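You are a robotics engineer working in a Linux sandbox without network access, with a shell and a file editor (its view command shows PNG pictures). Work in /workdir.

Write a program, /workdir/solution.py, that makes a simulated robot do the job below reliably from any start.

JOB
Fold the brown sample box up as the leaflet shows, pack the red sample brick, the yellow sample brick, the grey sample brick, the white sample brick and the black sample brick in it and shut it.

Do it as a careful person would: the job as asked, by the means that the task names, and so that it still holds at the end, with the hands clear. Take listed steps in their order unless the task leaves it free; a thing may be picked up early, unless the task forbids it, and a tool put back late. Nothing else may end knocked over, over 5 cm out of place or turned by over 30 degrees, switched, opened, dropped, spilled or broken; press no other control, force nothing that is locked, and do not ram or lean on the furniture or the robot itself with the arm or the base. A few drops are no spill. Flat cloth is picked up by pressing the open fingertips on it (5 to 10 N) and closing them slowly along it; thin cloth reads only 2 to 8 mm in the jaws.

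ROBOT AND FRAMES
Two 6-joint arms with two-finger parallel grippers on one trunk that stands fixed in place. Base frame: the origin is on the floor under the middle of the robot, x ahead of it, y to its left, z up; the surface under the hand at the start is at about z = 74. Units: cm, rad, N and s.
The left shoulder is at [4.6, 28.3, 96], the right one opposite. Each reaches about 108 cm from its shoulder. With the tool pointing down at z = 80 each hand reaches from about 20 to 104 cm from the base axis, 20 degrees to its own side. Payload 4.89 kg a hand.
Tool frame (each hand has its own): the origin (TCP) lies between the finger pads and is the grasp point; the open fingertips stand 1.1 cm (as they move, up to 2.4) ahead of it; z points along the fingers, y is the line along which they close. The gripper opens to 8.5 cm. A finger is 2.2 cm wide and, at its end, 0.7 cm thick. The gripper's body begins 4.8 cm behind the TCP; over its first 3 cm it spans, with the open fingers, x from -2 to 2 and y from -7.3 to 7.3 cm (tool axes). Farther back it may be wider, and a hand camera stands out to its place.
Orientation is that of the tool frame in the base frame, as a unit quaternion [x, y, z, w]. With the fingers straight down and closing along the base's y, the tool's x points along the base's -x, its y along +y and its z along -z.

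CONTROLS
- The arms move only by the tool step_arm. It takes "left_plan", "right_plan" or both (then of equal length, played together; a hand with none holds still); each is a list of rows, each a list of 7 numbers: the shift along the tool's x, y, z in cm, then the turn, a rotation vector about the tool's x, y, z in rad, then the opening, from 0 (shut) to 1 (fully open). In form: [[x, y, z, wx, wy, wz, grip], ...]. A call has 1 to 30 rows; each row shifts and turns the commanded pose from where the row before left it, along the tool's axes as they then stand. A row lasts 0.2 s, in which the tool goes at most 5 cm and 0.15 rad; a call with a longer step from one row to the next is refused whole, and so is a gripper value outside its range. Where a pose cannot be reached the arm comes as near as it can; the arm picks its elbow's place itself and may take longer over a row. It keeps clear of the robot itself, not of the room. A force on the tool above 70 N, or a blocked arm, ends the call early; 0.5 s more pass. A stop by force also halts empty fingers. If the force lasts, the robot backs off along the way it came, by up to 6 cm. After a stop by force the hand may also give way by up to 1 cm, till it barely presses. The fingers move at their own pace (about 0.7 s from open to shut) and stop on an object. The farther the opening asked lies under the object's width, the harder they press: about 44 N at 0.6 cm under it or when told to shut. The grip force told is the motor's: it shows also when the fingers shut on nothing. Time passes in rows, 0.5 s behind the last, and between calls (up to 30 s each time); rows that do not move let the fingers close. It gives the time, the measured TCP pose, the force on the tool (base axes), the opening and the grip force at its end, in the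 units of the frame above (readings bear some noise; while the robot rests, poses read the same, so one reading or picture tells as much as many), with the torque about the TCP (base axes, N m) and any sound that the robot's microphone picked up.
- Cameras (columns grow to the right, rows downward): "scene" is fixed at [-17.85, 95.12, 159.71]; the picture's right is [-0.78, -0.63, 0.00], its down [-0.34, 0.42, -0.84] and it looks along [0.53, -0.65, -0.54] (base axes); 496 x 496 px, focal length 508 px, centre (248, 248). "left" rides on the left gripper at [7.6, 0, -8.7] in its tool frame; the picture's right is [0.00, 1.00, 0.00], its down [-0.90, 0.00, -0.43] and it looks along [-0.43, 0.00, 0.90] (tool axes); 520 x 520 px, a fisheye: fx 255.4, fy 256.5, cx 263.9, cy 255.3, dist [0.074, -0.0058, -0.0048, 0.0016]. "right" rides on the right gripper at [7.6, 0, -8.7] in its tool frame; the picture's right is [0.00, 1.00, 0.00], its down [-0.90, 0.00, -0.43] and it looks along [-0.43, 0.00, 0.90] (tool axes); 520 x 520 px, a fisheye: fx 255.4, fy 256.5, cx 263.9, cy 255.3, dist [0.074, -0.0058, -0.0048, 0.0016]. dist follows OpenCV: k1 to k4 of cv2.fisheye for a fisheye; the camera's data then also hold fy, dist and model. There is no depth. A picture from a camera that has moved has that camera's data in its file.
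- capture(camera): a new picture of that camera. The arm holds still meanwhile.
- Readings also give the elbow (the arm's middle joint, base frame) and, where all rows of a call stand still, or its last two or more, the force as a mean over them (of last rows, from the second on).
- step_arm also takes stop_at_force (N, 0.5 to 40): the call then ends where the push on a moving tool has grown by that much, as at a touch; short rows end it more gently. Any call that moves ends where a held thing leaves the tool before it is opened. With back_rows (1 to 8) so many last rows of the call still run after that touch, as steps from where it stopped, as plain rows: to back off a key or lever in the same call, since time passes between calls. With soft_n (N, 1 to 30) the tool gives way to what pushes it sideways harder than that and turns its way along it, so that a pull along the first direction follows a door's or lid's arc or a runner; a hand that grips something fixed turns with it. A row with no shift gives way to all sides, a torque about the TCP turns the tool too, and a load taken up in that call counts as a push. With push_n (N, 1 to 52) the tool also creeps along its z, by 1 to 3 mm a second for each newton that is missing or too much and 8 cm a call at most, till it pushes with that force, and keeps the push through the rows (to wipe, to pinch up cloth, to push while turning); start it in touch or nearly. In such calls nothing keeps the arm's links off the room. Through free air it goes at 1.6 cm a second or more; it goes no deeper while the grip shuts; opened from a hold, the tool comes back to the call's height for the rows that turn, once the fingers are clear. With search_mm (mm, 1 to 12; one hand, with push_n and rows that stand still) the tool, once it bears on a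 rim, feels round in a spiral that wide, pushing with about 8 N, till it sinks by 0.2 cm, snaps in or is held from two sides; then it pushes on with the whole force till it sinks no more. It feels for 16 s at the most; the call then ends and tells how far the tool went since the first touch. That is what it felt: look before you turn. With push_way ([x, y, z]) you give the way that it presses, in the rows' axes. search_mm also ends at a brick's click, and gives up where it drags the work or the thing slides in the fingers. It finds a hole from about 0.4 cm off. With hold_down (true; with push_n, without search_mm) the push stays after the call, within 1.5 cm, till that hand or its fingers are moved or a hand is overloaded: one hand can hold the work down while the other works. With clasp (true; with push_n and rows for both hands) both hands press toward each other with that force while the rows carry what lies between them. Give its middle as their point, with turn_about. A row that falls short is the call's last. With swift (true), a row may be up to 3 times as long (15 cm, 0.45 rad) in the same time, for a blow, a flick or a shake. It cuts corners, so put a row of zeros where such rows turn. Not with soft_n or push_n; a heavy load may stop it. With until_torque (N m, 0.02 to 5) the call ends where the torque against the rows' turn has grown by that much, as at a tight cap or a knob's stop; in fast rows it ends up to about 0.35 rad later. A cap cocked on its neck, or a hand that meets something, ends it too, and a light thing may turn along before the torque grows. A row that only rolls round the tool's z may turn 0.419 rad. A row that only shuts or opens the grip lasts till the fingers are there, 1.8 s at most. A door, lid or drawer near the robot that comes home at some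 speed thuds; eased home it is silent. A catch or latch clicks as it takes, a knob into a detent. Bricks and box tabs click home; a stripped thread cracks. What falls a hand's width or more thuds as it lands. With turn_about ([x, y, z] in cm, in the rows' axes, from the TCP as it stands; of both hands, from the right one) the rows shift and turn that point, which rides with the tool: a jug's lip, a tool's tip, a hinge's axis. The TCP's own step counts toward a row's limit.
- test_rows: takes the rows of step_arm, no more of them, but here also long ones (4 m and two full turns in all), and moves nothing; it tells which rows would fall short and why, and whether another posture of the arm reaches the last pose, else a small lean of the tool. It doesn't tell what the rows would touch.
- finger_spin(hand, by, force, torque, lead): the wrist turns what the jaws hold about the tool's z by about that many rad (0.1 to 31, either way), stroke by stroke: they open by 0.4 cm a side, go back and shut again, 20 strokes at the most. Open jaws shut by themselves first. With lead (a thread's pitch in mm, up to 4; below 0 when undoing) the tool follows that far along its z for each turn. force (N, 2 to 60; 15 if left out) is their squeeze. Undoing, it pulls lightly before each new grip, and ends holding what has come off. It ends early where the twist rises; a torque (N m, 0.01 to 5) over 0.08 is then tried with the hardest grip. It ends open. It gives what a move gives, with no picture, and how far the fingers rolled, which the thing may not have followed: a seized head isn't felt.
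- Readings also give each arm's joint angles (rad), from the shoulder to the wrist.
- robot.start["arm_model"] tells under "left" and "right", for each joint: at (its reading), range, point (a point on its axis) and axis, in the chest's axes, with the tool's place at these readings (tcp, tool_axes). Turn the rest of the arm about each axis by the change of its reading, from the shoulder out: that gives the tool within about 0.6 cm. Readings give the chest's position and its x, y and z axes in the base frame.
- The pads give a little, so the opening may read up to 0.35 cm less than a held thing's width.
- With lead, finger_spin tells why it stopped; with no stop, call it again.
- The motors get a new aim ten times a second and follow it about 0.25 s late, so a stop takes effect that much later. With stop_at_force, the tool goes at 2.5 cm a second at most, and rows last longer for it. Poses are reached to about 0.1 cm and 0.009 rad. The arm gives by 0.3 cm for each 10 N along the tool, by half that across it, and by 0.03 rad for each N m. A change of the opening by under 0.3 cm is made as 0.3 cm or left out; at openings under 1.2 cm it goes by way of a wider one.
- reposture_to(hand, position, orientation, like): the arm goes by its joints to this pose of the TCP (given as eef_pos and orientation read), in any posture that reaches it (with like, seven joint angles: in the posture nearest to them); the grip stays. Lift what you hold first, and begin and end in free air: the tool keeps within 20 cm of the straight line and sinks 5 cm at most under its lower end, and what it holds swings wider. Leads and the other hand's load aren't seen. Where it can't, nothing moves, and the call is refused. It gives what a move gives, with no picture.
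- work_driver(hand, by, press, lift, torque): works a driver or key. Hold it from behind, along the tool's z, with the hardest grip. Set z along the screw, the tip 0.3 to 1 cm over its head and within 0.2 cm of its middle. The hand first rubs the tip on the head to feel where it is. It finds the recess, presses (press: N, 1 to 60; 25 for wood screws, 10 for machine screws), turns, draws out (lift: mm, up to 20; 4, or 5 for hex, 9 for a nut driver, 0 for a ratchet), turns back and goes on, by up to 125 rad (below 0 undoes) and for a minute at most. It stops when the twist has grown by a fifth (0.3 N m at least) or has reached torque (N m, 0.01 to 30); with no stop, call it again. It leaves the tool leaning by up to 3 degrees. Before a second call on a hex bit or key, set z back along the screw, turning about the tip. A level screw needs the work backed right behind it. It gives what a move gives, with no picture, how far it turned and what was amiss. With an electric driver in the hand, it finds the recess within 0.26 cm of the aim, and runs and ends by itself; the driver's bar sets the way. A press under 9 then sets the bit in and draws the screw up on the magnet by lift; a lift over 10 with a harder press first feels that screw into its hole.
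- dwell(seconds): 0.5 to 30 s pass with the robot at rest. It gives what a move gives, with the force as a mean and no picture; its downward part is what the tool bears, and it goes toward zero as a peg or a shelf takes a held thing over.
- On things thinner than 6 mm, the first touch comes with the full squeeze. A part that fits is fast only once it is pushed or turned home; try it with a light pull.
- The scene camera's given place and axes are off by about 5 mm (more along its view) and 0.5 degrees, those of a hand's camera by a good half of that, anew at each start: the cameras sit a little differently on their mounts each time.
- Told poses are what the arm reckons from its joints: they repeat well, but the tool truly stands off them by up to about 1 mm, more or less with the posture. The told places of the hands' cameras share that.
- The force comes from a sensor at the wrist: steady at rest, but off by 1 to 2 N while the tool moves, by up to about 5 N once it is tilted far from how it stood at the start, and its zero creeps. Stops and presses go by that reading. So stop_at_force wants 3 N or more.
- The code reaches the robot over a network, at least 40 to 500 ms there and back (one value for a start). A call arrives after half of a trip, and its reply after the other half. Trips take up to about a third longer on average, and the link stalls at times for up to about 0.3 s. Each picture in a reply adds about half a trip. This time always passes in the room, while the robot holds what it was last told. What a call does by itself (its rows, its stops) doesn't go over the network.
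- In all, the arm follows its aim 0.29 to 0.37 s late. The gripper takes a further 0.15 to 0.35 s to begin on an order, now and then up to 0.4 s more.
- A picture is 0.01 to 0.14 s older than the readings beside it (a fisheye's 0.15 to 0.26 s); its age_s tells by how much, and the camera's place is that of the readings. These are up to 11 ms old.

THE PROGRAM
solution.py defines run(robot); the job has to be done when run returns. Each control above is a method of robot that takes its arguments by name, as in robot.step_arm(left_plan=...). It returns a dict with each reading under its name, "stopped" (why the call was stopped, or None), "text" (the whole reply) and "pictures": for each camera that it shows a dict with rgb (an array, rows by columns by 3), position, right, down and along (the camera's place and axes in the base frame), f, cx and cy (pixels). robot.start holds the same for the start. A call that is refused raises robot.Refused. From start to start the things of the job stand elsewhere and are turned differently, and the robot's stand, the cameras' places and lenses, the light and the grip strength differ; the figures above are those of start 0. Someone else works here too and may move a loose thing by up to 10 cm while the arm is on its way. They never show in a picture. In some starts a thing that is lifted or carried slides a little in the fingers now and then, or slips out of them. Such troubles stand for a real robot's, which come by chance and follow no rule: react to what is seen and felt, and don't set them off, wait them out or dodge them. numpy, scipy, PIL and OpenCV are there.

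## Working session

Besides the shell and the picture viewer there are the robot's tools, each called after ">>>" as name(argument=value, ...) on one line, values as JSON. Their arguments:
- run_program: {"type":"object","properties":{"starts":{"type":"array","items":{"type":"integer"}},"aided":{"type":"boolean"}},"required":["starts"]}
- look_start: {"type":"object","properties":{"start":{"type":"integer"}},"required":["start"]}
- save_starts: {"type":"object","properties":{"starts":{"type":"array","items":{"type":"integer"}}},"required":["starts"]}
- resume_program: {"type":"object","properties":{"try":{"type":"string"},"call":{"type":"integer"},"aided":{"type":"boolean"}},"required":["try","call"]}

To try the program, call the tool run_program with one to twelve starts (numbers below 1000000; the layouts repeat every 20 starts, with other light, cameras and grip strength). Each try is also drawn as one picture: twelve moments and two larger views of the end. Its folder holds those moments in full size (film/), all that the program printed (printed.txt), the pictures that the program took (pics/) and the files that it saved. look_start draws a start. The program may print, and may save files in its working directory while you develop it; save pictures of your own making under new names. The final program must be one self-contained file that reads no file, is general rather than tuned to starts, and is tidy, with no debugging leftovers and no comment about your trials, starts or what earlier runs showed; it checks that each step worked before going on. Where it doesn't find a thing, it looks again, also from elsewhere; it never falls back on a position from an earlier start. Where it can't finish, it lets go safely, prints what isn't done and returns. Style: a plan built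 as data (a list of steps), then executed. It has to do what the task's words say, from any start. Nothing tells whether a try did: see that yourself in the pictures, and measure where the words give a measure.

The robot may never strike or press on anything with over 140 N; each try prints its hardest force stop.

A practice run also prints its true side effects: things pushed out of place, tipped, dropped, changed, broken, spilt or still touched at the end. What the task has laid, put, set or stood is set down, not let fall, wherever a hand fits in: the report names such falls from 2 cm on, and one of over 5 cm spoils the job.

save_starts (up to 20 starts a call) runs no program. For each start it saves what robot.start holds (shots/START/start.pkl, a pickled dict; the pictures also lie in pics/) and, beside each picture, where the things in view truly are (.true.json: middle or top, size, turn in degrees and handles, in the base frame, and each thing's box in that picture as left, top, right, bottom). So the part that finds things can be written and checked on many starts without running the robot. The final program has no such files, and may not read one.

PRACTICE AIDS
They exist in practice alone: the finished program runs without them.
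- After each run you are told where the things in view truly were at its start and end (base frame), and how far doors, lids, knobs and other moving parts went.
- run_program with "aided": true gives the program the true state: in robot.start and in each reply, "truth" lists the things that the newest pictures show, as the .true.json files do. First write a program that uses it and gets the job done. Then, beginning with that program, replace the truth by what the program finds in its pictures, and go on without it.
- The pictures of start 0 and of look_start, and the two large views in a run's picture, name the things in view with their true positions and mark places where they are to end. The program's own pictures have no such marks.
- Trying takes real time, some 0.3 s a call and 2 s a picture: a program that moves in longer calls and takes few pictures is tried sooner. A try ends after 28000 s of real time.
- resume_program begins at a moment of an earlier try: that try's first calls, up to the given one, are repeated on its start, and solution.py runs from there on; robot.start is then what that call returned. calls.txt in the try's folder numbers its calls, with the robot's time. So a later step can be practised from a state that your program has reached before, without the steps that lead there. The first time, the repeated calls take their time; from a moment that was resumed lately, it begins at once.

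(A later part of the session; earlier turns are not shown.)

```bash
cd /workdir; cat src/c_motion.py
```

```text
# ------------------------------------------------------------------------------------ moving

OPEN = 8.5
LENS = vec(7.6, 0, -8.7)
Pose = namedtuple('Pose', 'p R width')


def tip_depth(width):
    """How far the fingertips stand ahead of the TCP; the fingers swing on an arc."""
    return 2.43 - 5.715 * (1 - np.sqrt(1 - ((width / 2 - 0.6) / 5.715) ** 2))


def pose(tip, R, width, finger=0):
    """The pose that puts a fingertip's inner edge (finger -1 or 1, along the tool's y) or their middle at tip."""
    return Pose(tip - R @ vec(0, finger * width / 2, tip_depth(width)), R, width)


def tip_of(at):
    return at.p + at.R[:, 2] * tip_depth(min(at.width, OPEN))


def shifted(at, shift):
    return at._replace(p=at.p + shift)


def opened(at, width):
    return at._replace(width=width)


def rotation_between(a, b):
    return Rotation.from_matrix(a.R.T @ b.R).as_rotvec()


class Arm:
    """One arm's kinematics, elbow up, and its bulk as spheres."""

    JOINTS = [0, 1, 3, 4, 5, 6]

    def __init__(self, model, start):
        chest, origin = np.array(start['chest axes'], float).T, vec(*start['chest position'])
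        self.rest, self.limits = np.array(model['at'])[self.JOINTS], np.array(model['range'])[self.JOINTS]
        self.points = np.array(model['point'])[self.JOINTS] @ chest.T + origin
        self.axes = np.array([unit(a) for a in np.array(model['axis'])[self.JOINTS]]) @ chest.T
        self.p = chest @ model['tcp'] + origin
        self.R = Rotation.from_matrix(chest @ np.array(model['tool_axes']).T).as_matrix()
        self.hand_length = (self.p - self.points[4]) @ self.R[:, 2]
        wrist, normal = self.wrist(self), self.axes[1]
        self.offset, self.drop = (wrist - self.points[0]) @ normal, (wrist - self.points[3]) @ self.axes[4]
        self.sense = np.sign(cross(normal, self.R[:, 2]) @ self.axes[4])
        self.links = np.diff(self.points[1:4], axis=0)
        self.lengths = [np.linalg.norm(cross(link, normal)) for link in self.links]

    def wrist(self, at):
        return at.p - self.hand_length * at.R[:, 2]

    def forward(self, joints):
        """The TCP's position, the tool's axes and a point on each joint's axis."""
        R, shift, points = np.eye(3), np.zeros(3), []
        for point, axis, change in zip(self.points, self.axes, np.degrees(joints - self.rest)):
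            points.append(R @ point + shift)
            R = R @ turn(axis, change)
            shift = points[-1] - R @ point
        return R @ self.p + shift, R @ self.R, points

    def inverse(self, at):
        """The joint angles for a pose, or None."""
        z, reach = at.R[:, 2], self.wrist(at) - self.points[0]
        level = reach * vec(1, 1, 0)
        if level @ level < (abs(self.offset) + 3) ** 2:
            return None
        normal = unit(self.offset * level + np.sqrt(level @ level - self.offset ** 2) * cross(Z, level))
        pitch = self.sense * unit(cross(normal, z))
        span = reach - self.drop * pitch
        span -= normal * (span @ normal)
        upper, lower = self.lengths
        bend = (upper ** 2 + span @ span - lower ** 2) / (2 * upper * np.linalg.norm(span))
        if abs(bend) >= 1:
            return None
        elbow = upper * turn(normal, -np.degrees(np.arccos(bend))) @ unit(span)
        R, joints = np.eye(3), []
        for axis, old, new in zip(self.axes, (self.axes[1], *self.links, self.axes[4], self.R[:, 2], self.R[:, 0]),
                                  (normal, elbow, span - elbow, pitch, z, at.R[:, 0])):
            k, old = R @ axis, R @ old
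            joints.append(np.arctan2(k @ cross(old, new), old @ new - (k @ old) * (k @ new)))
            R = R @ turn(axis, np.degrees(joints[-1]))
        middle = self.limits.mean(1)
        return middle + np.radians(wrap(np.degrees(self.rest + joints - middle)))

    def slack(self, joints):
        """How many radians the joints are from their ends, or the wrist from lying straight."""
        return min(*(joints - self.limits[:, 0]), *(self.limits[:, 1] - joints), joints[4] - 0.15)

    def spheres(self, at, joints):
        """Rows of (x, y, z, radius) that fill the arm."""
        _, shoulder, elbow, first, second, _ = points = self.forward(joints)[2]
        wrist, outer = self.wrist(at), elbow + 0.95 * (shoulder - points[0])
        return chain((shoulder, outer, 5.5, 11), (outer, elbow, 6, 4), (elbow, first, 4.2, 13),
                     (first - 0.2 * (second - first), second, 4.2, 5), (second - 0.2 * (wrist - second), wrist, 4.2, 5))


def chain(*rods):
    return np.vstack([np.column_stack([np.linspace(a, b, count), np.full(count, radius)])
                      for a, b, radius, count in rods])


HAND_SPHERES = chain(((0, 0, -26), (0, 0, -11), 4.2, 6), ((0, -3, -7), (0, 3, -7), 2.4, 3),
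                     ((8, 0, -9), (-4.5, 0, -11), 2.6, 6))


def hand_spheres(at):
    half, depth = at.width / 2, tip_depth(min(at.width, OPEN))
    fingers = [(x, side * y, z, radius) for side in (-1, 1) for x, y, z, radius in (
        (-0.55, half + 0.35, depth - 0.55, 0.55), (0.55, half + 0.35, depth - 0.55, 0.55),
        (-0.3, half + 0.7, depth - 1.15, 0.65), (0.3, half + 0.7, depth - 1.15, 0.65), (0, half + 0.4, depth - 2, 1.0),
        (0, half + 1.2, depth - 4.2, 1.3), (0, half / 4 + 4.2, -5.5, 2))]
    spheres = np.vstack([HAND_SPHERES, fingers])
    spheres[:, :3] = at.p + spheres[:, :3] @ at.R.T
    return spheres


class Scene:
    """What is known of the things on the table."""

    def __init__(self):
        self.box, self.folds, self.bricks, self.ground = None, {}, {}, Ground([], [])

    def solids(self):
        return box_solids(self.box, self.folds) if self.box else []

    def room_at(self, place, overhang=0.0):
        """The cm that the box would have to spare there, from the table's edge and from all that is tall."""
        solids = box_solids(place, self.folds)
        floor = solids[0] + (place.origin - solids[0]) * overhang
        return min(self.ground.inside(floor).min() - 0.5, self.ground.clearance(surface(solids)).min() - 1.5)

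    def raised_points(self, without=None):
        """Points on all of the box and the loose bricks that stands up from the table."""
        solids = self.solids() + [brick.corners() for name, brick in self.bricks.items() if name != without]
        points = surface(solids) if solids else np.zeros((0, 3))
        return points[points[:, 2] > TABLE + 0.6]


class Hands:
    """Moves the hands through poses that are given in the box's frame, unless another place is named."""

    def __init__(self, robot, scene):
        self.robot, self.scene, self.reading = robot, scene, robot.start
        self.arms = {hand: Arm(robot.start['arm_model'][hand], robot.start) for hand in HANDS}
        self.aims = {hand: self.measured(hand) for hand in HANDS}
        self.clicks = 0

    def call(self, control, **arguments):
        """Calls one of the robot's controls, keeps its readings and counts the clicks that were heard."""
        reply = control(**arguments)
        self.reading = {**self.reading, **reply}
        self.clicks += ' '.join(re.findall('heard.*', reply['text'])).count('click')
        return reply

    def measured(self, hand):
        return Pose(vec(*self.reading[hand + '_eef_pos']),
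                    Rotation.from_quat(self.reading[hand + '_orientation']).as_matrix(), self.opening(hand))

    def opening(self, hand):
        return self.reading[hand + '_opening']

    def holds(self, hand, size):
        return abs(self.opening(hand) - size) < 0.7

    def spheres(self):
        """Rows of (x, y, z, radius) that fill both hands and arms."""
        poses = {hand: self.measured(hand) for hand in HANDS}
        return np.vstack([hand_spheres(at) for at in poses.values()] + [
            self.arms[hand].spheres(at, vec(*self.reading[hand + '_joint angles'])[Arm.JOINTS])
            for hand, at in poses.items()])

    def settle(self, hand):
        """Goes on from where the hand truly is."""
        self.aims[hand] = opened(self.measured(hand), self.aims[hand].width)

    def to_base(self, at, place=None):
        place = place or self.scene.box
        return Pose(place.to_base(at.p), place.axes @ at.R, at.width)

    def to_box(self, at):
        return Pose(self.scene.box.from_base(at.p), self.scene.box.axes.T @ at.R, at.width)

    def aim(self, hand):
        return self.to_box(self.aims[hand])

    def felt_tip(self, hand):
        return tip_of(self.to_box(self.measured(hand)))

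    def move(self, hand, poses, step=4.5, place=None, **options):
        return self.play({hand: [self.to_base(at, place) for at in poses]}, step, **options)

    def move_both(self, paths, step):
        self.play({hand: [self.to_base(at) for at in poses] for hand, poses in paths.items()}, step)

    def shift(self, hand, shifts, step=4.5, **options):
        """Moves by each of the shifts from where the hand is aimed now."""
        return self.move(hand, [shifted(self.aim(hand), shift) for shift in shifts], step, **options)

    def grip(self, hand, width, rows=4):
        self.play({hand: [opened(self.aims[hand], width)] * rows}, 1)

    def push(self, hand, force, poses, **options):
        """Goes through the poses while the hand creeps along the force to keep it up."""
        way, newtons = self.scene.box.axes @ unit(force), float(np.linalg.norm(force))
        self.move(hand, poses, push_n=newtons, push_way=(self.aims[hand].R.T @ way).tolist(), **options)
        aim = self.aims[hand]
        give = 0.015 * newtons * (1 + abs(way @ aim.R[:, 2]))
        self.aims[hand] = shifted(aim, way * ((self.measured(hand).p - aim.p) @ way + give))

    def press(self, hand, force, rows, **options):
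        self.push(hand, force, [self.aim(hand)] * rows, **options)

    def wait(self, seconds):
        self.call(self.robot.dwell, seconds=seconds)

    def divide(self, paths, step):
        """Cuts the hands' paths into rows, in step with each other: a list of {hand: pose}."""
        rows, last = [], {hand: self.aims[hand] for hand in paths}
        for poses in zip(*paths.values()):
            goal = dict(zip(paths, poses))
            turns = {hand: rotation_between(last[hand], goal[hand]) for hand in paths}
            count = max(int(max(np.linalg.norm(goal[hand].p - last[hand].p) / step,
                                np.linalg.norm(turns[hand]) / 0.145) + 0.999) for hand in paths) or 1
            for part in np.arange(1, count + 1) / count:
                rows.append({hand: Pose(at.p + part * (goal[hand].p - at.p),
                                        at.R @ Rotation.from_rotvec(part * turns[hand]).as_matrix(), goal[hand].width)
                             for hand, at in last.items()})
            last = goal
        return rows

    def play(self, paths, step, **options):
        """Plays paths of poses in the base frame. Tells whether a touch that was asked for ended them."""
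        rows = self.divide(paths, step)
        while rows:
            batch, rows = rows[:30], rows[30:]
            plans = {}
            for hand in paths:
                poses = [self.aims[hand]] + [row[hand] for row in batch]
                plans[hand + '_plan'] = [[*map(float, a.R.T @ (b.p - a.p)), *map(float, rotation_between(a, b)),
                                          float(min(b.width / OPEN, 1))] for a, b in zip(poses, poses[1:])]
            text = self.call(self.robot.step_arm, **plans, **options)['text']
            self.aims.update(batch[-1])
            if not self.reading['stopped'] and 'out of reach' not in text:
                continue
            for hand in paths:
                self.settle(hand)
            if 'as much as was asked' in text:
                return True
            if 'left the tool' not in text:
                raise Trouble('an arm was held up: ' + ' '.join(re.findall('.*(?:stopped|out of reach).*', text)))
            rows = batch[int(re.search(r'stopped in row (\d+)', text).group(1)):] + rows
            rows = self.divide({hand: [row[hand] for row in rows or batch[-1:]] for hand in paths}, 4.5)
        return False

    def rise(self, hand, height):
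        """Lifts the fingertips straight up to a height over the table."""
        aim = self.aims[hand]
        if tip_of(aim)[2] < TABLE + height - 0.1:
            self.play({hand: [shifted(aim, Z * (TABLE + height - tip_of(aim)[2]))]}, 4.5)

    def reach(self, hand, goal, place=None, heights=(10, 17, 24, 32), room=0.8):
        """Goes up, across and down to a pose, as low over the things on the table as is safe."""
        goal, points = self.to_base(goal, place), self.scene.raised_points()
        for height, straight in itertools.product(heights, (True, False)):
            trial = self.rehearse(Hands.rise, hand, height)
            path = trial and trial.route(hand, goal, height, straight)
            trial = path and trial.rehearse(Rehearsal.play, {hand: path}, 4.5)
            if trial and trial.gap_to(points) > room:
                self.rise(hand, height)
                self.settle(hand)
                self.play({hand: path}, 4.5)
                self.settle(hand)
                self.play({hand: [goal]}, 4.5)
                return
        raise Trouble(f'the {hand} hand has no free way')

    def route(self, hand, goal, height, straight):
        """Poses to above the goal: the joints turn evenly, and with straight the tips keep to a line."""
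        arm, start = self.arms[hand], self.aims[hand]
        goal = shifted(goal, Z * max(0, TABLE + height - tip_of(goal)[2]))
        first, last = arm.inverse(start), arm.inverse(goal)
        if first is None or last is None:
            return None
        path = []
        for part in np.linspace(0, 1, int(np.abs(last - first).max() / 0.125) + 2)[1:-1]:
            p, R, _ = arm.forward(first + part * (last - first))
            line = start.p + part * (goal.p - start.p)
            path.append(Pose(line if straight else vec(p[0], p[1], max(p[2], line[2])), R, goal.width))
        return path + [goal]

    def rehearse(self, skill, *arguments):
        """Goes through a skill in thought. Gives the rehearsal, or None if the arms can't do it."""
        rehearsal = Rehearsal(self)
        try:
            skill(rehearsal, *arguments)
        except Trouble:
            return None
        return rehearsal

    def choose(self, skill, options, enough=0.0, avoid=()):
        """The first options that leave the arms enough room for a skill, or else those that leave the most."""
        best, most = None, -1
        for arguments in options:
            rehearsal = self.rehearse(skill, *arguments)
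            if rehearsal and rehearsal.room > most and rehearsal.gap_to(avoid) > 0.25:
                best, most = arguments, rehearsal.room
                if most >= enough:
                    break
        if best is None:
            raise Trouble(f'the arms have no room to {skill.__name__.replace("_", " ")}')
        return best

    def perform(self, skill, options, enough=0.0, avoid=()):
        skill(self, *self.choose(skill, options, enough, avoid))


class Rehearsal(Hands):
    """Hands that move only in thought, and keep the space that they sweep and the least room that is left."""

    def __init__(self, hands):
        self.arms, self.aims, self.scene = hands.arms, dict(hands.aims), copy.copy(hands.scene)
        self.scene.folds, self.scene.bricks = dict(self.scene.folds), dict(self.scene.bricks)
        self.swept, self.room, self.bulks = [], np.inf, {}

    def measured(self, hand):
        return self.aims[hand]

    def opening(self, hand):
        return self.aims[hand].width

    def holds(self, hand, size):
        return True

    def push(self, hand, force, poses, **options):
        self.move(hand, poses[-1:])

    def wait(self, seconds):
        pass

    def bulk(self, hand):
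        at, arm = self.aims[hand], self.arms[hand]
        if self.bulks.get(hand, [None])[0] is not at:
            joints = arm.inverse(at)
            if joints is None:
                raise Trouble('out of reach')
            own = hand_spheres(at)
            self.bulks[hand] = at, own, np.vstack([own, arm.spheres(at, joints)]), arm.slack(joints)
        return self.bulks[hand][1:]

    def play(self, paths, step, **options):
        for row in self.divide(paths, 4.5):
            self.aims.update(row)
            for hand in row:
                own, whole, slack = self.bulk(hand)
                other = self.bulk(OTHER[hand])[1]
                self.swept.append(own)
                self.room = min(self.room, 20 * (slack - 0.06),
                                np.min(cdist(whole[:, :3], other[:, :3]) - whole[:, 3:] - other[:, 3]) - 0.5,
                                np.min(self.scene.ground.clearance(whole[:, :3]) - whole[:, 3]) - 1,
                                4 * (np.min((whole[:, 2] - whole[:, 3])[whole[:, 3] > 2]) - TABLE - 0.5))
                if self.room < 0:
                    raise Trouble('no room')
        return False

    def gap_to(self, points):
        """How near the hands came to any of the points."""
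        if not len(points) or not self.swept:
            return np.inf
        spheres = np.vstack(self.swept)
        return np.min(cKDTree(points).query(spheres[:, :3])[0] - spheres[:, 3])
```

```bash
cd /workdir; cat src/d_skills.py
```

```text
# ------------------------------------------------------------------------------------ skills
# Each skill takes the hands, real or rehearsing, and works in the box's frame. A flip of 1 or -1
# chooses between the two ways round in which the jaws can stand.

MID = CARD / 2
FRONT_WALL_V = -7.07
WALL_HEIGHT = 5.0
ROLL_U = 1.5


def park(hands, hand):
    """Takes a hand out of the way, high up on its own side."""
    side = 1 if hand == 'left' else -1
    goal = pose(vec(44, 40 * side, 34), frame(-Z, V), hands.aims[hand].width)
    if np.linalg.norm(ROOM.to_base(goal.p) - hands.aims[hand].p) > 2:
        hands.reach(hand, goal, ROOM, heights=(24, 34, 12))


def hover(hands, hand, eye, roll, lean=np.eye(3)):
    """Puts a hand's camera at a point over the table, looking down or leaning from there by a rotation."""
    R = lean @ turn(Z, roll) @ frame(-Z, V)
    hands.reach(hand, Pose(eye - R @ LENS, R, hands.aims[hand].width), ROOM)
    hands.grip(hand, hands.aims[hand].width, 2)


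def press_floor(hands, hand, spot, away, flip=1):
    """Holds the blank down with shut fingers that lean away from the working hand."""
    R = turn(cross(Z, away), 20) @ frame(-Z, flip * cross(-Z, away))
    hands.reach(hand, pose(spot + Z * 3, R, 0))
    hands.move(hand, [pose(spot + Z * 0.7, R, 0)])
    hands.press(hand, -22 * Z, 6, hold_down=True)


def pinch(hands, hand, point, across):
    """Takes hold of a standing wall from above."""
    at = pose(point, frame(-Z, across), 3.2)
    hands.reach(hand, shifted(at, Z * (WALL_HEIGHT + 1 - point[2])))
    if hands.move(hand, [shifted(at, Z * (WALL_HEIGHT - 1.2 - point[2]))], stop_at_force=8):
        raise Trouble('the fingers landed on the wall')
    hands.move(hand, [at] + [opened(at, 0)] * 4)


def pinch_side(hands, hand, side, flip=-1):
    pinch(hands, hand, vec(9.65 * side, 2, 0.8), flip * U)


def pinch_front(hands, hand):
    pinch(hands, hand, vec(0, FRONT_WALL_V, 1.2), -V)


def let_go(hands, hand):
    """Opens a pinch and lifts the fingers off the wall."""
    hands.settle(hand)
    hands.grip(hand, 3.2, 3)
    hands.rise(hand, 10)


def way(start, goal, spin, middle=None):
    """Places from start to goal, turning by spin; the way bends through a middle point if there is one."""
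    ends = [(start.x, start.y), middle or ((start.x + goal.x) / 2, (start.y + goal.y) / 2), (goal.x, goal.y)]
    points = np.array([ends[0], ends[1], ends[1], ends[2]], float)
    spins = (0, 0, spin, spin) if middle else (0, spin / 2, spin / 2, spin)
    stops = np.column_stack([points, start.yaw + np.array(spins)])
    return [Place(*stop) for a, b in zip(stops, stops[1:])
            for stop in np.linspace(a, b, int(np.max(np.abs(b - a) / (2.5, 2.5, 7)) + 1.999))[1:]] or [goal]


def carry(hands, hand, places):
    """Takes the pinched box through these places, just clear of the table, and sets it down at the last."""
    held, scene = opened(hands.to_box(hands.measured(hand)), 0), hands.scene
    if min(scene.room_at(place, overhang=0.8) for place in places) < min(0, scene.room_at(scene.box, overhang=0.8)):
        raise Trouble('the box has no free way')
    lifted = shifted(held, 1.3 * Z)
    hands.move(hand, [lifted], step=1)
    hands.settle(hand)
    hands.play({hand: [hands.to_base(lifted, place) for place in places]}, 2.6)
    scene.box = places[-1]
    hands.move(hand, [held], step=1)


def fold_side(hands, hand, side, v, flip):
    """Pries a side wall off the table by its edge, gets a finger under it and bends it over."""
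    name, out, length = SIDE[side] + ' side', side * U, 4.6

    def on_wall(radius, angle, behind=0.0):
        return (vec(9.65 * side, v, MID) + out * (radius * cos(angle) + behind * sin(angle))
                + Z * (radius * sin(angle) - behind * cos(angle)))

    def finger_at(point, lean, width):
        return pose(point, turn(cross(Z, out), lean) @ frame(-Z, flip * out), width, flip)

    def finger():
        aim = hands.aim(hand)
        return tip_of(aim) + aim.R[:, 1] * flip * aim.width / 2

    edge = on_wall(length, 0) * vec(1, 1, 0)
    hands.reach(hand, finger_at(edge + 0.6 * out + 3 * Z, 3, OPEN))
    hands.move(hand, [finger_at(edge + 0.6 * out + 0.3 * Z, 3, OPEN)])
    hands.press(hand, -4 * Z, 6)
    edge[2] = (hands.felt_tip(hand) + hands.aim(hand).R[:, 1] * flip * OPEN / 2)[2]
    if hands.scene.folds.get(name, 0) < 6:
        hands.move(hand, [finger_at(edge + 0.05 * out - 0.05 * Z, 3, OPEN)], step=0.3)
        hands.press(hand, -15 * out, 5)
        start = finger() - on_wall(length, 0)
        hands.push(hand, -15 * out, [finger_at(start + on_wall(length, a), 3, OPEN) for a in range(4, 33, 4)])
        hands.settle(hand)
        hands.shift(hand, [1.5 * out])

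    edge[2] += 0.15
    hands.move(hand, [finger_at(edge + shift, 12, 5) for shift in (0.8 * out + 1.5 * Z, 0.8 * out, 0)], step=1)
    if hands.scene.folds.get(name, 0) < 30:
        hands.press(hand, -6 * out, 4)
        start = finger() - on_wall(length, 8)
        hands.push(hand, -6 * out,
                   [finger_at(start + on_wall(length, 8 + a), 12 + 0.6 * a, 5) for a in range(4, 37, 4)])
        hands.settle(hand)

    angles = np.linspace(60, 155, 10)
    hands.move(hand, [finger_at(on_wall(3, a, MID), 33.6, 5) for a in angles], step=0.8)
    hands.wait(6)
    hands.move(hand, [finger_at(on_wall(3, a, MID), 33.6, 5) for a in angles[::-1] + 2], step=0.8)
    hands.scene.folds[name] = 84
    hands.rise(hand, 12)


def fold_ear(hands, hand, side, end, flip=-1):
    """Sweeps an ear (end -1 at the front, 1 at the back) in with one finger and pinches it to the side wall."""
    R, inner = frame(-Z, flip * U), -flip * side

    def behind_ear(angle):
        depth = (3.6 * sin(angle) - MID * cos(angle) - np.interp(angle, (100, 140), (0.3, 0))
                 - np.interp(angle, (80, 100), (0.9, 0)))
        along = 3.6 * cos(angle) + MID * sin(angle) + 1.1 * min(1, max(2 * sin(angle), (angle - 60) / 30))
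        return vec(side * (9.65 - depth), end * (7.2 + along), 1.0)

    hands.reach(hand, pose(behind_ear(-20), R, 6, inner))
    hands.move(hand, [pose(behind_ear(a), R, 6, inner) for a in range(-10, 121, 10)], step=0.8)
    for angle, gap in ((135, 0.7), (150, 0.2), (160, 0)):
        point = behind_ear(angle)
        hands.move(hand, [pose(point, R, 9.65 - abs(point[0]) + MID + gap, inner)] * 2, step=0.8)
    hands.wait(5)
    hands.settle(hand)
    apart = pose(vec(10 * side, *point[1:]), R, 4, -inner)
    hands.move(hand, [apart] * 3 + [shifted(apart, 7 * Z)], step=1.2)
    hands.scene.folds[f'{SIDE[side]} {"back" if end > 0 else "front"} ear'] = 93


def roll_front(hands, hand, holder):
    """Stands the front wall up and rolls the inner wall over the ears; the holder pinches the left side wall."""
    def finger_at(u, v, z, lean, width):
        return pose(vec(u, v, z), turn(U, lean) @ frame(-Z, -V), width, -1)

    def rolling(angle, u, lean, width=None):
        """The far finger behind the inner wall when that has turned through this angle."""
        def along(a):
            return vec(-cos(a), sin(a))

        normal = vec(sin(angle), cos(angle))
        point = vec(-7.4, MID) + 8.4 * along(angle) if angle <= 90 else (
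            vec(-7.4, 4.875) + 0.65 * along(45 + angle / 2) + 3 * along(angle))
        point -= normal * (MID + max(0, 0.7 * normal @ vec(cos(lean), sin(lean))))
        return finger_at(u, *point, lean, (point[0] + 7.55) / cos(lean) if width is None else width)

    held = hands.aim(holder)
    hands.reach(hand, finger_at(-6, -21, 10, 42, 0))
    hands.move(holder, [pose(tip_of(held) + 3.2 * Z, turn(U, -4) @ held.R, 0)], step=1)
    hands.move(hand, [finger_at(-6, v, 0.9, 42, 0) for v in (-19.5, -16.4)])
    hands.move(holder, [held], step=1)
    for group in ([(a, -6, 42, 0) for a in (15, 22, 30)],
                  [(38, -6, 40, 1.5), (46, -5.5, 40, 3), (54, -4.5, 40, 4.6), (62, -3.5, 40, 4.6)],
                  [(a, min(ROLL_U, a / 8 - 11.25), 38, 4.6) for a in (70, 78, 86, 90, *range(100, 191, 10))],
                  [(205, ROLL_U, 33)] * 3, [(220, ROLL_U, 27)] * 3):
        hands.move(hand, [rolling(*stage) for stage in group], step=0.8)
    for lean, z in ((18, 2.6), (8, 1.6), (0, 0.55)):
        hands.move(hand, [finger_at(ROLL_U, -7.55 + 3.5 * cos(lean), z, lean, 3.5)] * 2, step=0.8)
    for width in (2.6, 1.9, 1.3, 0.6):
        hands.move(hand, [finger_at(ROLL_U, -7.55 + max(width, 0.9), 0.55, 0, width)] * 3, step=0.8)
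    hands.wait(2)
    hands.settle(hand)
    for width in (1.4, 4):
        hands.move(hand, [pose(vec(ROLL_U, FRONT_WALL_V, 0.65), frame(-Z, -V), width)] * 3)
    hands.scene.folds.update({'front wall': 89, 'wall top': 84, 'inner wall': 95})
    hands.rise(hand, 8)


def seat_front(hands, hand, u=ROLL_U, newtons=15):
    """Presses on top of the front wall to click the tabs home."""
    at = pose(vec(u, FRONT_WALL_V, WALL_HEIGHT + 1.5), frame(-Z, -V), 0)
    hands.reach(hand, at, heights=(8, 17))
    hands.move(hand, [at, shifted(at, -1.2 * Z)])
    hands.press(hand, -newtons * Z, 8)
    hands.rise(hand, 10)


def lid_frame(back, lid=0.0):
    """The middle of the lid's crease, the way along the lid, and the way that its inner face looks."""
    return (vec(0, 7.4 + 4.75 * cos(back), MID + 4.75 * sin(back)),
            vec(0, cos(back + lid), sin(back + lid)), vec(0, -sin(back + lid), cos(back + lid)))


def raise_back(hands, hand, holder, side):
    """Tips the tray, gets a finger under the lid's wing and stands the back wall up with the lid."""
    R = turn(V, 45 * side) @ frame(-Z, -U)

    def behind_lid(angle):
        crease, along, inward = lid_frame(angle)
        under = 1 + min(1, angle / 45)
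        back = (1.25 + under) * cos(angle) + 1.2 * sin(angle)
        return pose(crease + 8.25 * along - back * inward + side * (13 - under) * U, R, 0)

    held = hands.aim(holder)
    hands.reach(hand, pose(vec(17 * side, 19, 10), R, 0))
    hands.move(holder, [pose(tip_of(held) + 1.9 * Z, turn(U, 9) @ held.R, 0)], step=1)
    hands.move(hand, [pose(vec(u * side, 20, 0.8), R, 0) for u in (16, 12)])
    hands.move(holder, [held], step=1)
    hands.move(hand, [behind_lid(a) for a in (*range(15, 86, 10), 92, 98)], step=1.5)
    hands.wait(3)
    hands.move(hand, [behind_lid(a) for a in (80, 65, 50, 35)] + [shifted(behind_lid(35), 6 * side * U)], step=2.5)
    hands.scene.folds['back wall'] = 38


def move_brick(hands, hand, name, jaws, leeway, place, flip, floor, heights):
    """Takes a brick and sets it down at a place, on a floor this high over the table.

    The jaws close along the direction jaws of the brick's own frame, after opening wider than it by leeway.
    """
    brick = hands.scene.bricks[name]
    span = abs(jaws @ vec(BRICK_LENGTH, brick.width, 0))

    def spanning(at, across, height, width):
        return opened(pose(vec(at.x, at.y, height + 0.45), frame(-Z, at.axes @ across), span), width)

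    low = spanning(brick.place, jaws, 0, span + leeway)
    hands.reach(hand, shifted(low, (brick.height + 0.3) * Z), ROOM, room=0.3)
    if hands.move(hand, [low], place=ROOM, stop_at_force=8):
        raise Trouble(f'the fingers landed on something at the {name} brick')
    hands.grip(hand, span - 1.2)
    if not hands.holds(hand, span):
        raise Trouble(f'the fingers missed the {name} brick')
    del hands.scene.bricks[name]
    low = spanning(place, flip * jaws, floor, span - 1.2)
    hands.reach(hand, shifted(low, 2.6 * Z), ROOM, heights, room=0.3)
    if not hands.holds(hand, span):
        raise Trouble(f'the {name} brick slipped out')
    hands.move(hand, [shifted(low, -0.15 * Z)], place=ROOM, stop_at_force=5)
    hands.grip(hand, span + 1, 3)
    hands.rise(hand, 8)
    hands.scene.bricks[name] = brick._replace(place=place)


class Flange:
    """A wing (side -1 or 1) or the flap (side 0) of the raised lid, and a hand that comes at it aslant."""

    def __init__(self, folds, side, slant):
        crease, along, self.inward = lid_frame(folds['back wall'], folds.get('lid', 0))
        if side:
            self.hinge, self.out, beside = crease + 9.22 * side * U + 8.6 * along, side * U, along
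        else:
            self.hinge, self.out, beside = crease + 13.7 * along, along, U
        self.back = cos(slant) * beside + sin(slant) * self.out
        self.R, self.lead = frame(-self.back, self.inward), 1.1 * cos(slant)

    def clamped(self, angle, width, away=0.0):
        Q = turn(cross(self.out, self.inward), angle)
        return opened(pose(self.hinge + Q @ (2 * self.out + away * self.back), Q @ self.R, 0), width)

    def straddled(self, out, above, width):
        """One finger on either side of the lid, the upper one's corner this far out and above the crease."""
        return pose(self.hinge + (out + self.lead) * self.out + (above - width / 2) * self.inward, self.R, width)


def bend_flange(hands, hand, side, slant, peak):
    """Clamps a wing or the flap and turns it about its crease."""
    flange = Flange(hands.scene.folds, side, slant)
    hands.reach(hand, flange.clamped(0, 7.5, 4), heights=(22, 30), room=0)
    hands.move(hand, [flange.clamped(0, 7.5)] + [flange.clamped(0, 0)] * 4)
    hands.move(hand, [flange.clamped(a, 0) for a in np.linspace(0, peak, 17)[1:]])
    hands.move(hand, [flange.clamped(a, 0) for a in np.linspace(peak, 75, 8)[1:]])
    hands.move(hand, [flange.clamped(75, 3)] * 3 + [flange.clamped(a, 3, 6) for a in (75, 50, 25)])
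    hands.scene.folds[SIDE[side] + ' wing' if side else 'flap'] = 0.65 * (peak - 20)


def crimp_wing(hands, hand, side, slant, width):
    """Squeezes a bent wing down towards the lid, so that it springs back no farther than square."""
    flange = Flange(hands.scene.folds, side, slant)
    hands.reach(hand, shifted(flange.straddled(3.2, 2, 5), 2 * flange.back), heights=(0, 22, 30), room=0)
    hands.move(hand, [flange.straddled(out, above, 5) for out, above in (
        (3.2, 2), (1.7, 2.1), (0.7, 2.5), (0, 2.7), (-0.7, 2.8), (-1.4, 2.8))], step=1.5)
    hands.move(hand, [flange.straddled(*stage) for stage in [(-1.8, 2.9, 3.4)] * 2 + [(-2.3, 2.6, 3), (-2.8, 2.2, 2.6)]]
               + [flange.straddled(out, width - 0.2, width) for out in (-3.3, -3.8, -4.1, -4.1, -4.1)], step=1.5)
    hands.wait(6)
    clear = flange.straddled(3.5, 5, 6.2)
    hands.move(hand, [flange.straddled(-4.1, above, 6.2) for above in (4, 4, 5, 5)]
               + [clear, shifted(clear, 3 * flange.back)], step=1.5)
    hands.scene.folds[SIDE[side] + ' wing'] = 90


def shut_lid(hands, hand, helper):
    """One hand brings the lid over and down; the helper keeps the box from sliding, then tucks the flap in.

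    The lid's slope is its angle over the level: 90 upright, 0 shut.
    """
    span, back = 6.5, hands.scene.folds['back wall']

    def leaning(lean):
        return turn(U, lean) @ frame(-Z, -V)

    def behind_lid(wall, slope, radius, lean, gap=0.0):
        crease, along, inward = lid_frame(wall, 180 - slope - wall)
        jaws = vec(0, -cos(lean), sin(lean))
        point = crease + radius * along - (MID + gap + max(0, 0.7 * jaws @ inward)) * inward
        return pose(point - jaws * span / 2, leaning(-lean), span)

    def astride(slope):
        """One finger on the lid, the other behind the back wall."""
        crease, along, inward = lid_frame(86, 94 - slope)
        heel = vec(0, 7.85, 3.8)
        offset = crease - MID * inward - heel
        toe = offset + along * (np.sqrt((offset @ along) ** 2 - offset @ offset + span ** 2) - offset @ along)
        return pose(heel + toe / 2, leaning(-np.degrees(np.arctan2(toe[2], -toe[1]))), span)

    def tucking(slope, bend):
        """Shut fingers on the flap, above the front wall, when the flap is bent this far."""
        crease, along, _ = lid_frame(86, 94 - slope)
        crease, hang = crease + 13.7 * along, slope + 90 - bend
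        down, outward, jaws = vec(0, -sin(hang), -cos(hang)), vec(0, -cos(hang), sin(hang)), vec(0, cos(55), sin(55))
        radius = min(2.9, (crease[2] - 6.45) / cos(hang)) if hang < 57 else 2.9
        return pose(crease + radius * down + MID * outward + 0.7 * np.clip(4 * jaws @ outward, -1, 1) * jaws,
                    leaning(55), 0)

    def in_front(v, z):
        return pose(vec(0, v, z), leaning(55), 0)

    hands.reach(helper, in_front(-10, 3), heights=(12, 24))
    hands.move(helper, [in_front(-8, 3)])
    first = behind_lid(back - 5, 185 - back, 12, 50, 1)
    hands.reach(hand, shifted(first, 5 * V), heights=(22, 30), room=0)
    hands.move(hand, [first] + [behind_lid(wall, 180 - wall, 12 - 7 * part, 50 + 10 * part) for wall, part in zip(
        np.linspace(back, 90, 8), np.linspace(0, 1, 8))], step=1.5)
    hands.move(hand, [behind_lid(90, *stage) for stage in (
        (80, 5.2, 58), (70, 5.4, 55), (60, 5.6, 52), (50, 5.9, 48), (42, 6.1, 43))], step=1.5)
    hands.move(hand, [astride(slope) for slope in (35, 29, 24)], step=1.5)
    hands.move(helper, [in_front(-11, 4), in_front(-11, tip_of(tucking(22, 45))[2] + 1)]
               + [tucking(22, bend) for bend in np.linspace(45, 108, 7)], step=1.5)
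    for slopes in ((20, 18), (15, 12)):
        hands.move_both({hand: [astride(s) for s in slopes], helper: [tucking(s, 108) for s in slopes]}, 1.5)
    hands.move(helper, [in_front(-10, 6.5)], step=1.5)
    hands.move(hand, [astride(slope) for slope in (9, 6, 3, 1)], step=1.5)
    hands.wait(3)
    hands.move(hand, [shifted(astride(3), lift * Z + 0.3 * min(lift, 2) * V) for lift in (0.3, 0.7, 1.5, 3, 8)], step=1.5)
    hands.scene.folds.update({'back wall': 87, 'lid': 91, 'flap': 88})
```

```bash
cd /workdir; cat src/e_job.py
```

```text
# ------------------------------------------------------------- rehearsals of whole stages, for planning

def start_side(hands, side, holder, v, swing, flip):
    """Folds a side wall wherever the blank lies."""
    press_floor(hands, holder, vec(-3 * side, v, 0), turn(Z, swing) @ (-side * U))
    fold_side(hands, OTHER[holder], side, v, flip)


def move_blank(hands, hand, side, flip, places):
    park(hands, OTHER[hand])
    pinch_side(hands, hand, side, flip)
    carry(hands, hand, places)
    let_go(hands, hand)


def form_tray(hands, place, first_side):
    """All that is done with the box at the work place, up to the packing."""
    hands.scene.box = place
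    if hands.scene.room_at(place) < 0:
        raise Trouble('no room for the blank')
    start_side(hands, -first_side, SIDE[first_side], 0, 0, first_side)
    for side in (-1, 1):
        for hand in sorted(HANDS, key=lambda name: -hands.aims[name].p[2]):
            park(hands, hand)
        pinch_side(hands, SIDE[-side], -side)
        for end in (-1, 1):
            fold_ear(hands, SIDE[side], side, end)
    roll_front(hands, 'right', 'left')
    seat_front(hands, 'right')
    raise_back(hands, 'right', 'left', 1)


def fold_wing(hands, side, slant, width=1.85):
    if hands.scene.folds.get(SIDE[side] + ' wing', 0) < 62:
        bend_flange(hands, 'right', side, slant, 130)
    crimp_wing(hands, 'right', side, slant, width)


def work_on_lid(hands, places, side, slant):
    """Takes the box to where a wing is folded; after the right wing the lid is shut there too."""
    if hands.scene.room_at(places[-1]) < 0:
        raise Trouble('no room for the box')
    carry(hands, 'left', places)
    fold_wing(hands, side, slant)
    if side > 0:
        bend_flange(hands, 'right', 0, 60, 115)
        park(hands, 'right')
        let_go(hands, 'left')
        shut_lid(hands, 'right', 'left')


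# ----------------------------------------------------------------------------------- the job

WORK_PLACES = [Place(x, y, yaw) for x in (47, 51, 55, 59) for y in range(2, -35, -4) for yaw in (-90, -102, -114)]
WING_PLACES = {
    -1: [Place(x, y, yaw) for yaw in (180, -170) for y in (0, -6, -12, -18) for x in (55, 59, 51)],
    1: [Place(x, y, yaw) for yaw in (-150, -140) for y in (-11, -16, -21) for x in (47, 50, 53, 56)],
}
SEARCH_SPOTS = [(x, y) for y in (20, -20, 42, -42) for x in (42, 68)]
SLOTS = dict(zip(BRICKS, (0, 3.4, 6.8, -3.4, -6.8)))


class Job:
    """The steps of the job and their checks. Each raises Trouble where something is amiss."""

    def __init__(self, robot):
        self.robot, self.scene = robot, Scene()
        self.hands = Hands(robot, self.scene)
        self.cameras = {hand: Camera() for hand in HANDS}
        self.holding, self.packed = {}, []
        self.first_side = self.start_options = self.work_place = self.keep_out = self.slant = None

    # ---- looking

    def capture(self, hand):
        picture = self.hands.call(self.robot.capture, camera=hand)['pictures'][hand]
        return View(picture, self.cameras[hand], self.hands.spheres())

    def look(self, hand, point, heights, yaw=0.0, slants=(0,)):
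        """A view of a point from above, or slanted along the yaw, or from as near to that as the hand can get."""
        aside = vec(0, 1 if hand == 'left' else -1, 0)
        rolls = sorted((yaw, yaw + 180), key=lambda roll: -sin(roll) * aside[1] - cos(roll))
        leans = [turn(turn(Z, yaw) @ V, slant) for slant in slants]
        self.hands.perform(hover, [(hand, vec(*point[:2], 0) + height * lean @ Z + shift * aside, roll, lean)
                                   for height in heights for shift in (0, 5, 11) for lean in leans
                                   for roll in (*rolls, rolls[0] + 60, rolls[0] - 60)], enough=1)
        return self.capture(hand)

    def note_bricks(self, views):
        """Takes in where the views show loose bricks, and gives their names."""
        scene, found = self.scene, {}
        for _, name, brick in sorted(itertools.chain(*map(find_bricks, views)), key=lambda seen: seen[0]):
            spot = brick.place.origin
            if name not in self.packed and scene.ground.inside(spot) > 0 and scene.ground.clearance(spot) > 0:
                found[name] = brick
        scene.bricks.update(found)
        return found

    def see(self, hand, unsure=None, slants=(0,)):
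        """Finds the box again; unsure names the creases that may stand at any of the angles given."""
        scene, unsure = self.scene, unsure or {}
        for heights in ((30, 38), (42, 48)):
            view = self.look(hand, np.vstack(scene.solids()).mean(0), heights, scene.box.yaw, slants)
            for search in (False, True):
                place, folds = scene.box, dict(scene.folds)
                if search:
                    place = search_box([view], folds, place, 14, place.yaw + np.arange(-60, 61, 3))
                for name, angles in unsure.items():
                    folds[name] = search_fold(view, place, folds, name, angles)
                doubts = {name: 10 if name in unsure else 4 for name in folds
                          if name.endswith(('side', 'wing', 'back wall', 'lid', 'flap'))}
                place, folds, agreeing = fit_box([view], place, folds, doubts)
                if agreeing > 20 and misfit(view, box_solids(place, folds)) < 12:
                    scene.box = place
                    scene.folds.update({name: folds[name] for name in folds if name in (*unsure, 'back wall', 'lid')})
                    self.note_bricks([view])
                    return view
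        raise Trouble('the box does not look as it should')

    def measure(self, hand, name, low, high, angles=range(0, 121, 5), slants=(0,)):
        self.see(hand, {name: angles}, slants)
        if not low <= self.scene.folds[name] <= high:
            raise Trouble(f'the {name} stands at {self.scene.folds[name]:.0f} degrees')

    def search_for(self, name):
        """Looks from one place after another until a brick is seen."""
        for x, y in SEARCH_SPOTS:
            hand = 'left' if y > 0 else 'right'
            self.free(OTHER[hand])
            if name in self.note_bricks([self.look(hand, (x, y), (40, 48))]):
                return
        raise Trouble(f'the {name} brick is not to be seen')

    def survey(self):
        """Finds the table, what stands on it, the blank and the bricks; the blank shows how the cameras sit."""
        scene, hands, cameras = self.scene, self.hands, list(self.cameras.values())
        first, views = [self.capture(hand) for hand in HANDS], []
        for hand in HANDS:
            hands.rise(hand, 34)
        for hand in sorted(HANDS, key=lambda name: -abs(hands.aims[name].p[1])):
            park(hands, hand)
        for hand, side in zip(HANDS, (1, -1)):
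            for x, y, roll in ((52, 38, 90), (52, 10, 90), (48, 8, 0), (70, 14, 0)):
                hands.perform(hover, [(hand, vec(x, y * side, 45), roll * side * flip) for flip in (1, -1)])
                views.append(self.capture(hand))
            park(hands, hand)
        place = search_box(views, {}, Place(55, 0, 0), 45, range(0, 360, 4))
        scene.box = fit_box(views, place, {}, {}, cameras)[0]
        scene.ground = Ground(first + views, scene.solids())
        self.note_bricks(views)
        for hand in HANDS:
            for yaw in (0, 90):
                views.append(self.look(hand, scene.box.to_base(4 * V), (30 + yaw / 15, 44), scene.box.yaw + yaw))
            park(hands, hand)
        scene.box, _, agreeing = fit_box(views, scene.box, {}, {}, cameras)
        if agreeing < 500 or max(misfit(view, scene.solids()) for view in views) > 25:
            raise Trouble('the views of the blank disagree')

    def check_bricks(self):
        for name in BRICKS:
            if name not in self.scene.bricks:
                self.find_brick(name)

    # ---- holding

    def release(self, hand):
        """Ends a hold, once the other hand is out of the way."""
        if hand in self.holding:
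            park(self.hands, OTHER[hand])
            if self.holding.pop(hand) != 'floor':
                let_go(self.hands, hand)
            self.hands.rise(hand, 10)

    def free(self, hand):
        self.release(hand)
        park(self.hands, hand)

    def hold_side(self, side):
        """Has the hand on that side pinch the side wall, while the other one has just seen the box."""
        holder = SIDE[side]
        if self.holding.get(holder) != 'side':
            self.free(OTHER[holder])
            self.release(holder)
            self.see(holder)
            pinch_side(self.hands, holder, side)
            self.holding[holder] = 'side'
            self.see(OTHER[holder])

    def hold_front(self):
        if self.holding.get('left') != 'front':
            self.free('right')
            self.release('left')
            self.see('left')
            pinch_front(self.hands, 'left')
            self.holding['left'] = 'front'

    def withdraw(self):
        """Sets down what is held, lets go and takes both hands away."""
        hands = self.hands
        for hand in HANDS:
            hands.settle(hand)
            if hand not in self.holding and hands.aims[hand].width < hands.opening(hand) - 0.6:
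                hands.play({hand: [shifted(hands.aims[hand], Z * (TABLE - tip_of(hands.aims[hand])[2]))]}, 1,
                           stop_at_force=5)
                hands.grip(hand, hands.opening(hand) + 1)
        for hand in sorted(HANDS, key=lambda name: (name in self.holding, -hands.aims[name].p[2])):
            self.free(hand)

    # ---- making room

    def plan_start(self):
        """Chooses the side wall to begin with and the work place, and marks the space that this takes."""
        scene, hands = self.scene, self.hands
        for hand in HANDS:
            self.free(hand)
        options = [(side, holder, v, swing, flip) for v, swing in ((0, 0), (0, 40), (0, -40), (4, 0), (-4, 0))
                   for side in (1, -1) for holder in HANDS for flip in (1, -1)]
        bricks, scene.bricks = scene.bricks, {}
        try:
            self.start_options = hands.choose(start_side, options, enough=3)
            self.first_side = side = self.start_options[0]
            places = sorted(WORK_PLACES, key=lambda at: at.distance(scene.box) + 2 * abs(at.x - 52) + abs(at.yaw + 90))
            self.work_place = hands.choose(form_tray, [(place, side) for place in places], enough=1)[0]
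            start = hands.rehearse(start_side, *self.start_options)
            swept = start.swept + hands.rehearse(form_tray, self.work_place, side).swept
            for hand in sorted(HANDS, key=lambda name: name == self.start_options[1]):
                park(start, hand)
            places = start.choose(move_blank, self.carry_options(), enough=1)[-1]
        finally:
            scene.bricks = bricks
        grid, spheres = scene.ground.grid, np.vstack(swept)
        taken = grid.draw([corners for place in [scene.box] + places for corners in box_solids(place, {})])
        taken |= grid.draw([self.work_place.to_base(np.array([(u, v, 0) for u in (-18, 18) for v in (11, 31)]))])
        for x, y, z, radius in spheres[spheres[:, 2] - spheres[:, 3] < TABLE + 2.5]:
            taken |= grid.draw([vec(x, y) + radius * np.array([(1, 1), (1, -1), (-1, 1), (-1, -1)])])
        self.keep_out = grid.distance_to(taken)

    def carry_options(self):
        start, goal = self.scene.box, self.work_place
        spin = wrap(goal.yaw - start.yaw)
        ways = [way(start, goal, turning, middle)
                for middle in (None, (goal.x, goal.y), (goal.x, goal.y - 10), (goal.x - 6, goal.y - 16))
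                for turning in ([spin] if abs(spin) < 120 else [spin, spin - np.copysign(360, spin)])]
        return [(hand, self.first_side, flip, places) for places in ways
                for hand in (SIDE[self.first_side], SIDE[-self.first_side]) for flip in (-1, 1)]

    def bricks_in_the_way(self):
        grid = self.scene.ground.grid
        return [name for name, brick in self.scene.bricks.items()
                if grid.read(self.keep_out, surface([brick.corners()])).min() < 1.2]

    def find_brick(self, name):
        """Looks at a brick from close by, and for it where it is no longer there. Gives the hand that is over it."""
        scene = self.scene
        for _ in range(4):
            if name not in scene.bricks:
                self.search_for(name)
            known = scene.bricks[name].place
            hand = 'left' if known.y > scene.box.y else 'right'
            self.free(OTHER[hand])
            self.release(hand)
            if name not in self.note_bricks([self.look(hand, known.origin, (24, 32, 42), known.yaw + 90)]):
                del scene.bricks[name]
            elif scene.bricks[name].place.distance(known) < 4:
                return hand
        raise Trouble(f'the {name} brick is not to be found')

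    def brick_options(self, hand, name, places, floor, heights, axes):
        options = [(hand, name, sign * axis, leeway, place, flip, floor, heights) for place in places
                   for leeway in (2.1, 1.3) for axis in axes for sign in (1, -1) for flip in (1, -1)]
        return self.hands.choose(move_brick, options, enough=4, avoid=self.scene.raised_points(without=name))

    def put_aside(self, name):
        """Moves a brick to the nearest free spot."""
        scene, grid, hand = self.scene, self.scene.ground.grid, self.find_brick(name)
        points, old = grid.points(), scene.bricks[name].place
        free = (self.keep_out > 6) & (scene.ground.to_edge > 7)
        for other, brick in scene.bricks.items():
            if other != name:
                free &= np.linalg.norm(points - brick.place.origin[:2], axis=-1) > 10.5
        spots = points[free & (points[..., 0] > 32) & (np.linalg.norm(points, axis=-1) < 85)]
        spots = spots[scene.ground.clearance(np.insert(spots, 2, TABLE, axis=1)) > 10]
        costs = np.linalg.norm(spots - old.origin[:2], axis=-1)
        costs += 30 * ((spots[:, 1] > scene.box.y) != (old.y > scene.box.y))
        places = [Place(*spot, old.yaw) for spot in spots[np.argsort(costs)][:600:100]]
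        move_brick(self.hands, *self.brick_options(hand, name, places, 0, (3.2, 7, 12, 24), (U, V)))

    def make_room(self):
        """Moves the bricks aside that lie where the blank or the hands will be."""
        for _ in range(2 * len(BRICKS)):
            for name in self.bricks_in_the_way()[:1]:
                self.put_aside(name)
        if self.bricks_in_the_way():
            raise Trouble('bricks are still in the way')

    # ---- the tray

    def fold_first_side(self):
        scene = self.scene
        for _ in range(4):
            if self.start_options is None:
                self.plan_start()
            planned = scene.box
            self.make_room()
            side, holder, v, swing, flip = self.start_options
            self.free(OTHER[holder])
            self.see(holder, {SIDE[side] + ' side': range(0, 121, 5)})
            if scene.box.near(planned, 1.5, 4) and not self.bricks_in_the_way():
                press_floor(self.hands, holder, vec(-3 * side, v, 0), turn(Z, swing) @ (-side * U))
                self.holding[holder] = 'floor'
                self.see(OTHER[holder])
                if scene.box.near(planned, 1.5, 4):
                    return fold_side(self.hands, OTHER[holder], side, v, flip)
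            self.start_options = None
        raise Trouble('the blank does not stay where it was seen')

    def check_first_side(self):
        self.measure(OTHER[self.start_options[1]], SIDE[self.first_side] + ' side', 76, 100)

    def bring_to_work_place(self):
        for hand in HANDS:
            self.release(hand)
        self.make_room()
        hand, side, flip, _ = self.hands.choose(move_blank, self.carry_options(), enough=1)
        self.free(OTHER[hand])
        self.see(hand)
        options = [option for option in self.carry_options() if option[0] == hand]
        self.holding[hand] = 'side'
        self.hands.perform(move_blank, options, enough=1)
        del self.holding[hand]
        self.see(hand)

    def check_work_place(self):
        if not self.scene.box.near(self.work_place, 2.5, 7):
            raise Trouble('the blank is not at the work place')

    def fold_second_side(self):
        side = -self.first_side
        self.make_room()
        self.free(SIDE[side])
        self.see(SIDE[-side], {SIDE[side] + ' side': range(0, 121, 5)})
        press_floor(self.hands, SIDE[-side], vec(-3 * side, 0, 0), -side * U)
        self.holding[SIDE[-side]] = 'floor'
        self.see(SIDE[side])
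        fold_side(self.hands, SIDE[side], side, 0, -side)

    def check_second_side(self):
        self.measure(SIDE[-self.first_side], SIDE[-self.first_side] + ' side', 76, 100)

    def fold_ear(self, side, end):
        self.hold_side(-side)
        fold_ear(self.hands, SIDE[side], side, end)

    def check_ear(self, side, end):
        self.measure(SIDE[side], f'{SIDE[side]} {"back" if end > 0 else "front"} ear', 70, 120, range(3, 121, 10))

    def roll_front(self):
        self.hold_side(-1)
        self.hands.clicks = 0
        roll_front(self.hands, 'right', 'left')
        self.scene.folds.update({'left side': 90, 'right side': 90})

    def check_front(self):
        self.see('right')

    def seat_front(self):
        for u, newtons in ((ROLL_U, 15), (ROLL_U, 25), (5, 25)):
            seat_front(self.hands, 'right', u, newtons)
            if self.hands.clicks >= 2:
                break

    def check_tabs(self):
        if self.hands.clicks < 2:
            raise Trouble('the tabs did not click')

    def raise_back(self):
        self.hold_side(-1)
        self.see('right')
        raise_back(self.hands, 'right', 'left', 1)

    def check_back(self):
        self.measure('right', 'back wall', 28, 60, range(0, 91, 4))

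    # ---- packing

    def pack(self, name):
        scene = self.scene
        if self.holding:
            self.release('left')
            self.free('right')
            self.see('left')
        slot = Place(*scene.box.to_base(vec(SLOTS[name], 0.3, 0))[:2], scene.box.yaw + 90)
        for crowded in (False, True):
            if crowded:
                self.put_aside(name)
            hand = self.find_brick(name)
            try:
                options = self.brick_options(hand, name, [slot], CARD, (6.5, 10, 17, 24), (U,))
            except Trouble:
                continue
            move_brick(self.hands, *options)
            self.packed.append(name)
            del scene.bricks[name]
            return
        raise Trouble(f'the {name} brick cannot be taken by its ends')

    def check_packed(self, name):
        hand = min(HANDS, key=lambda h: np.linalg.norm(self.hands.aims[h].p - self.scene.box.origin))
        view = self.see(hand)
        top = self.scene.box.to_base(np.array([(SLOTS[name] + u, 0.3 + v, 2.1)
                                               for u in (-0.9, 0, 0.9) for v in np.linspace(-2.5, 2.5, 9)]))
        kinds = view.read(view.cast(top)[None])[1]
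        if np.mean(kinds == {'red': RED, 'yellow': YELLOW}.get(name, PLAIN)) < 0.4:
            self.packed.remove(name)
            raise Trouble(f'the {name} brick is not in its place')

    # ---- the lid

    def place_for_wing(self, side):
        scene = self.scene
        self.hold_front()
        self.free('right')
        options = [(way(scene.box, place, wrap(place.yaw - scene.box.yaw)), side, slant)
                   for place in WING_PLACES[side] for slant in ((40, 48) if side < 0 else (52, 44))]
        places, _, self.slant = self.hands.choose(work_on_lid, options, enough=0.5)
        carry(self.hands, 'left', places)
        self.hands.press('left', -24 * Z, 5, hold_down=True)
        self.see('right')

    def fold_wing(self, side):
        self.place_for_wing(side)
        fold_wing(self.hands, side, self.slant)

    def check_wing(self, side):
        self.measure('right', SIDE[side] + ' wing', 84, 105)

    def fold_flap(self):
        if not self.holding:
            self.place_for_wing(1)
        bend_flange(self.hands, 'right', 0, 60, 115)

    def check_flap(self):
        self.measure('right', 'flap', 45, 80)

    def shut_lid(self):
        self.release('left')
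        self.see('right')
        park(self.hands, 'right')
        shut_lid(self.hands, 'right', 'left')

    def check_shut(self):
        self.free('left')
        self.hands.wait(3)
        self.measure('right', 'lid', 86, 100, range(0, 96, 4), slants=(40, -40))


Step = namedtuple('Step', 'name action check arguments', defaults=(None, ()))

PLAN = [
    Step('find the blank and the bricks', Job.survey, Job.check_bricks),
    Step('fold one side wall up', Job.fold_first_side, Job.check_first_side),
    Step('bring the blank in front of the robot', Job.bring_to_work_place, Job.check_work_place),
    Step('fold the other side wall up', Job.fold_second_side, Job.check_second_side),
    *[Step(f'fold the {SIDE[side]} {end_name} ear in', Job.fold_ear, Job.check_ear, (side, end))
      for side in (-1, 1) for end, end_name in ((-1, 'front'), (1, 'back'))],
    Step('fold the front wall up and roll the inner wall over', Job.roll_front, Job.check_front),
    Step('click the tabs into their slots', Job.seat_front, Job.check_tabs),
    Step('fold the back wall up', Job.raise_back, Job.check_back),
    *[Step(f'pack the {name} brick', Job.pack, Job.check_packed, (name,)) for name in BRICKS],
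    *[Step(f'fold the {SIDE[side]} wing in', Job.fold_wing, Job.check_wing, (side,)) for side in (-1, 1)],
    Step('fold the flap in', Job.fold_flap, Job.check_flap),
    Step('shut the lid', Job.shut_lid, Job.check_shut),
    Step('take the hands away', Job.withdraw),
]


def attempt(job, step, tries=3):
    """Does a step and checks it; after a failure the hands let go and it is tried again."""
    for _ in range(tries):
        try:
            step.action(job, *step.arguments)
            if step.check:
                step.check(job, *step.arguments)
            return True
        except (Trouble, job.robot.Refused) as trouble:
            print(f'Could not {step.name}: {trouble}.')
        try:
            job.withdraw()
        except (Trouble, job.robot.Refused) as trouble:
            print(f'Could not take the hands away: {trouble}.')
    return False


def run(robot):
    job = Job(robot)
    for index, step in enumerate(PLAN):
        if not attempt(job, step):
            print('Not done: ' + '; '.join(left.name for left in PLAN[index:]) + '.')
            return
    print('The box is folded, packed and shut.')
```

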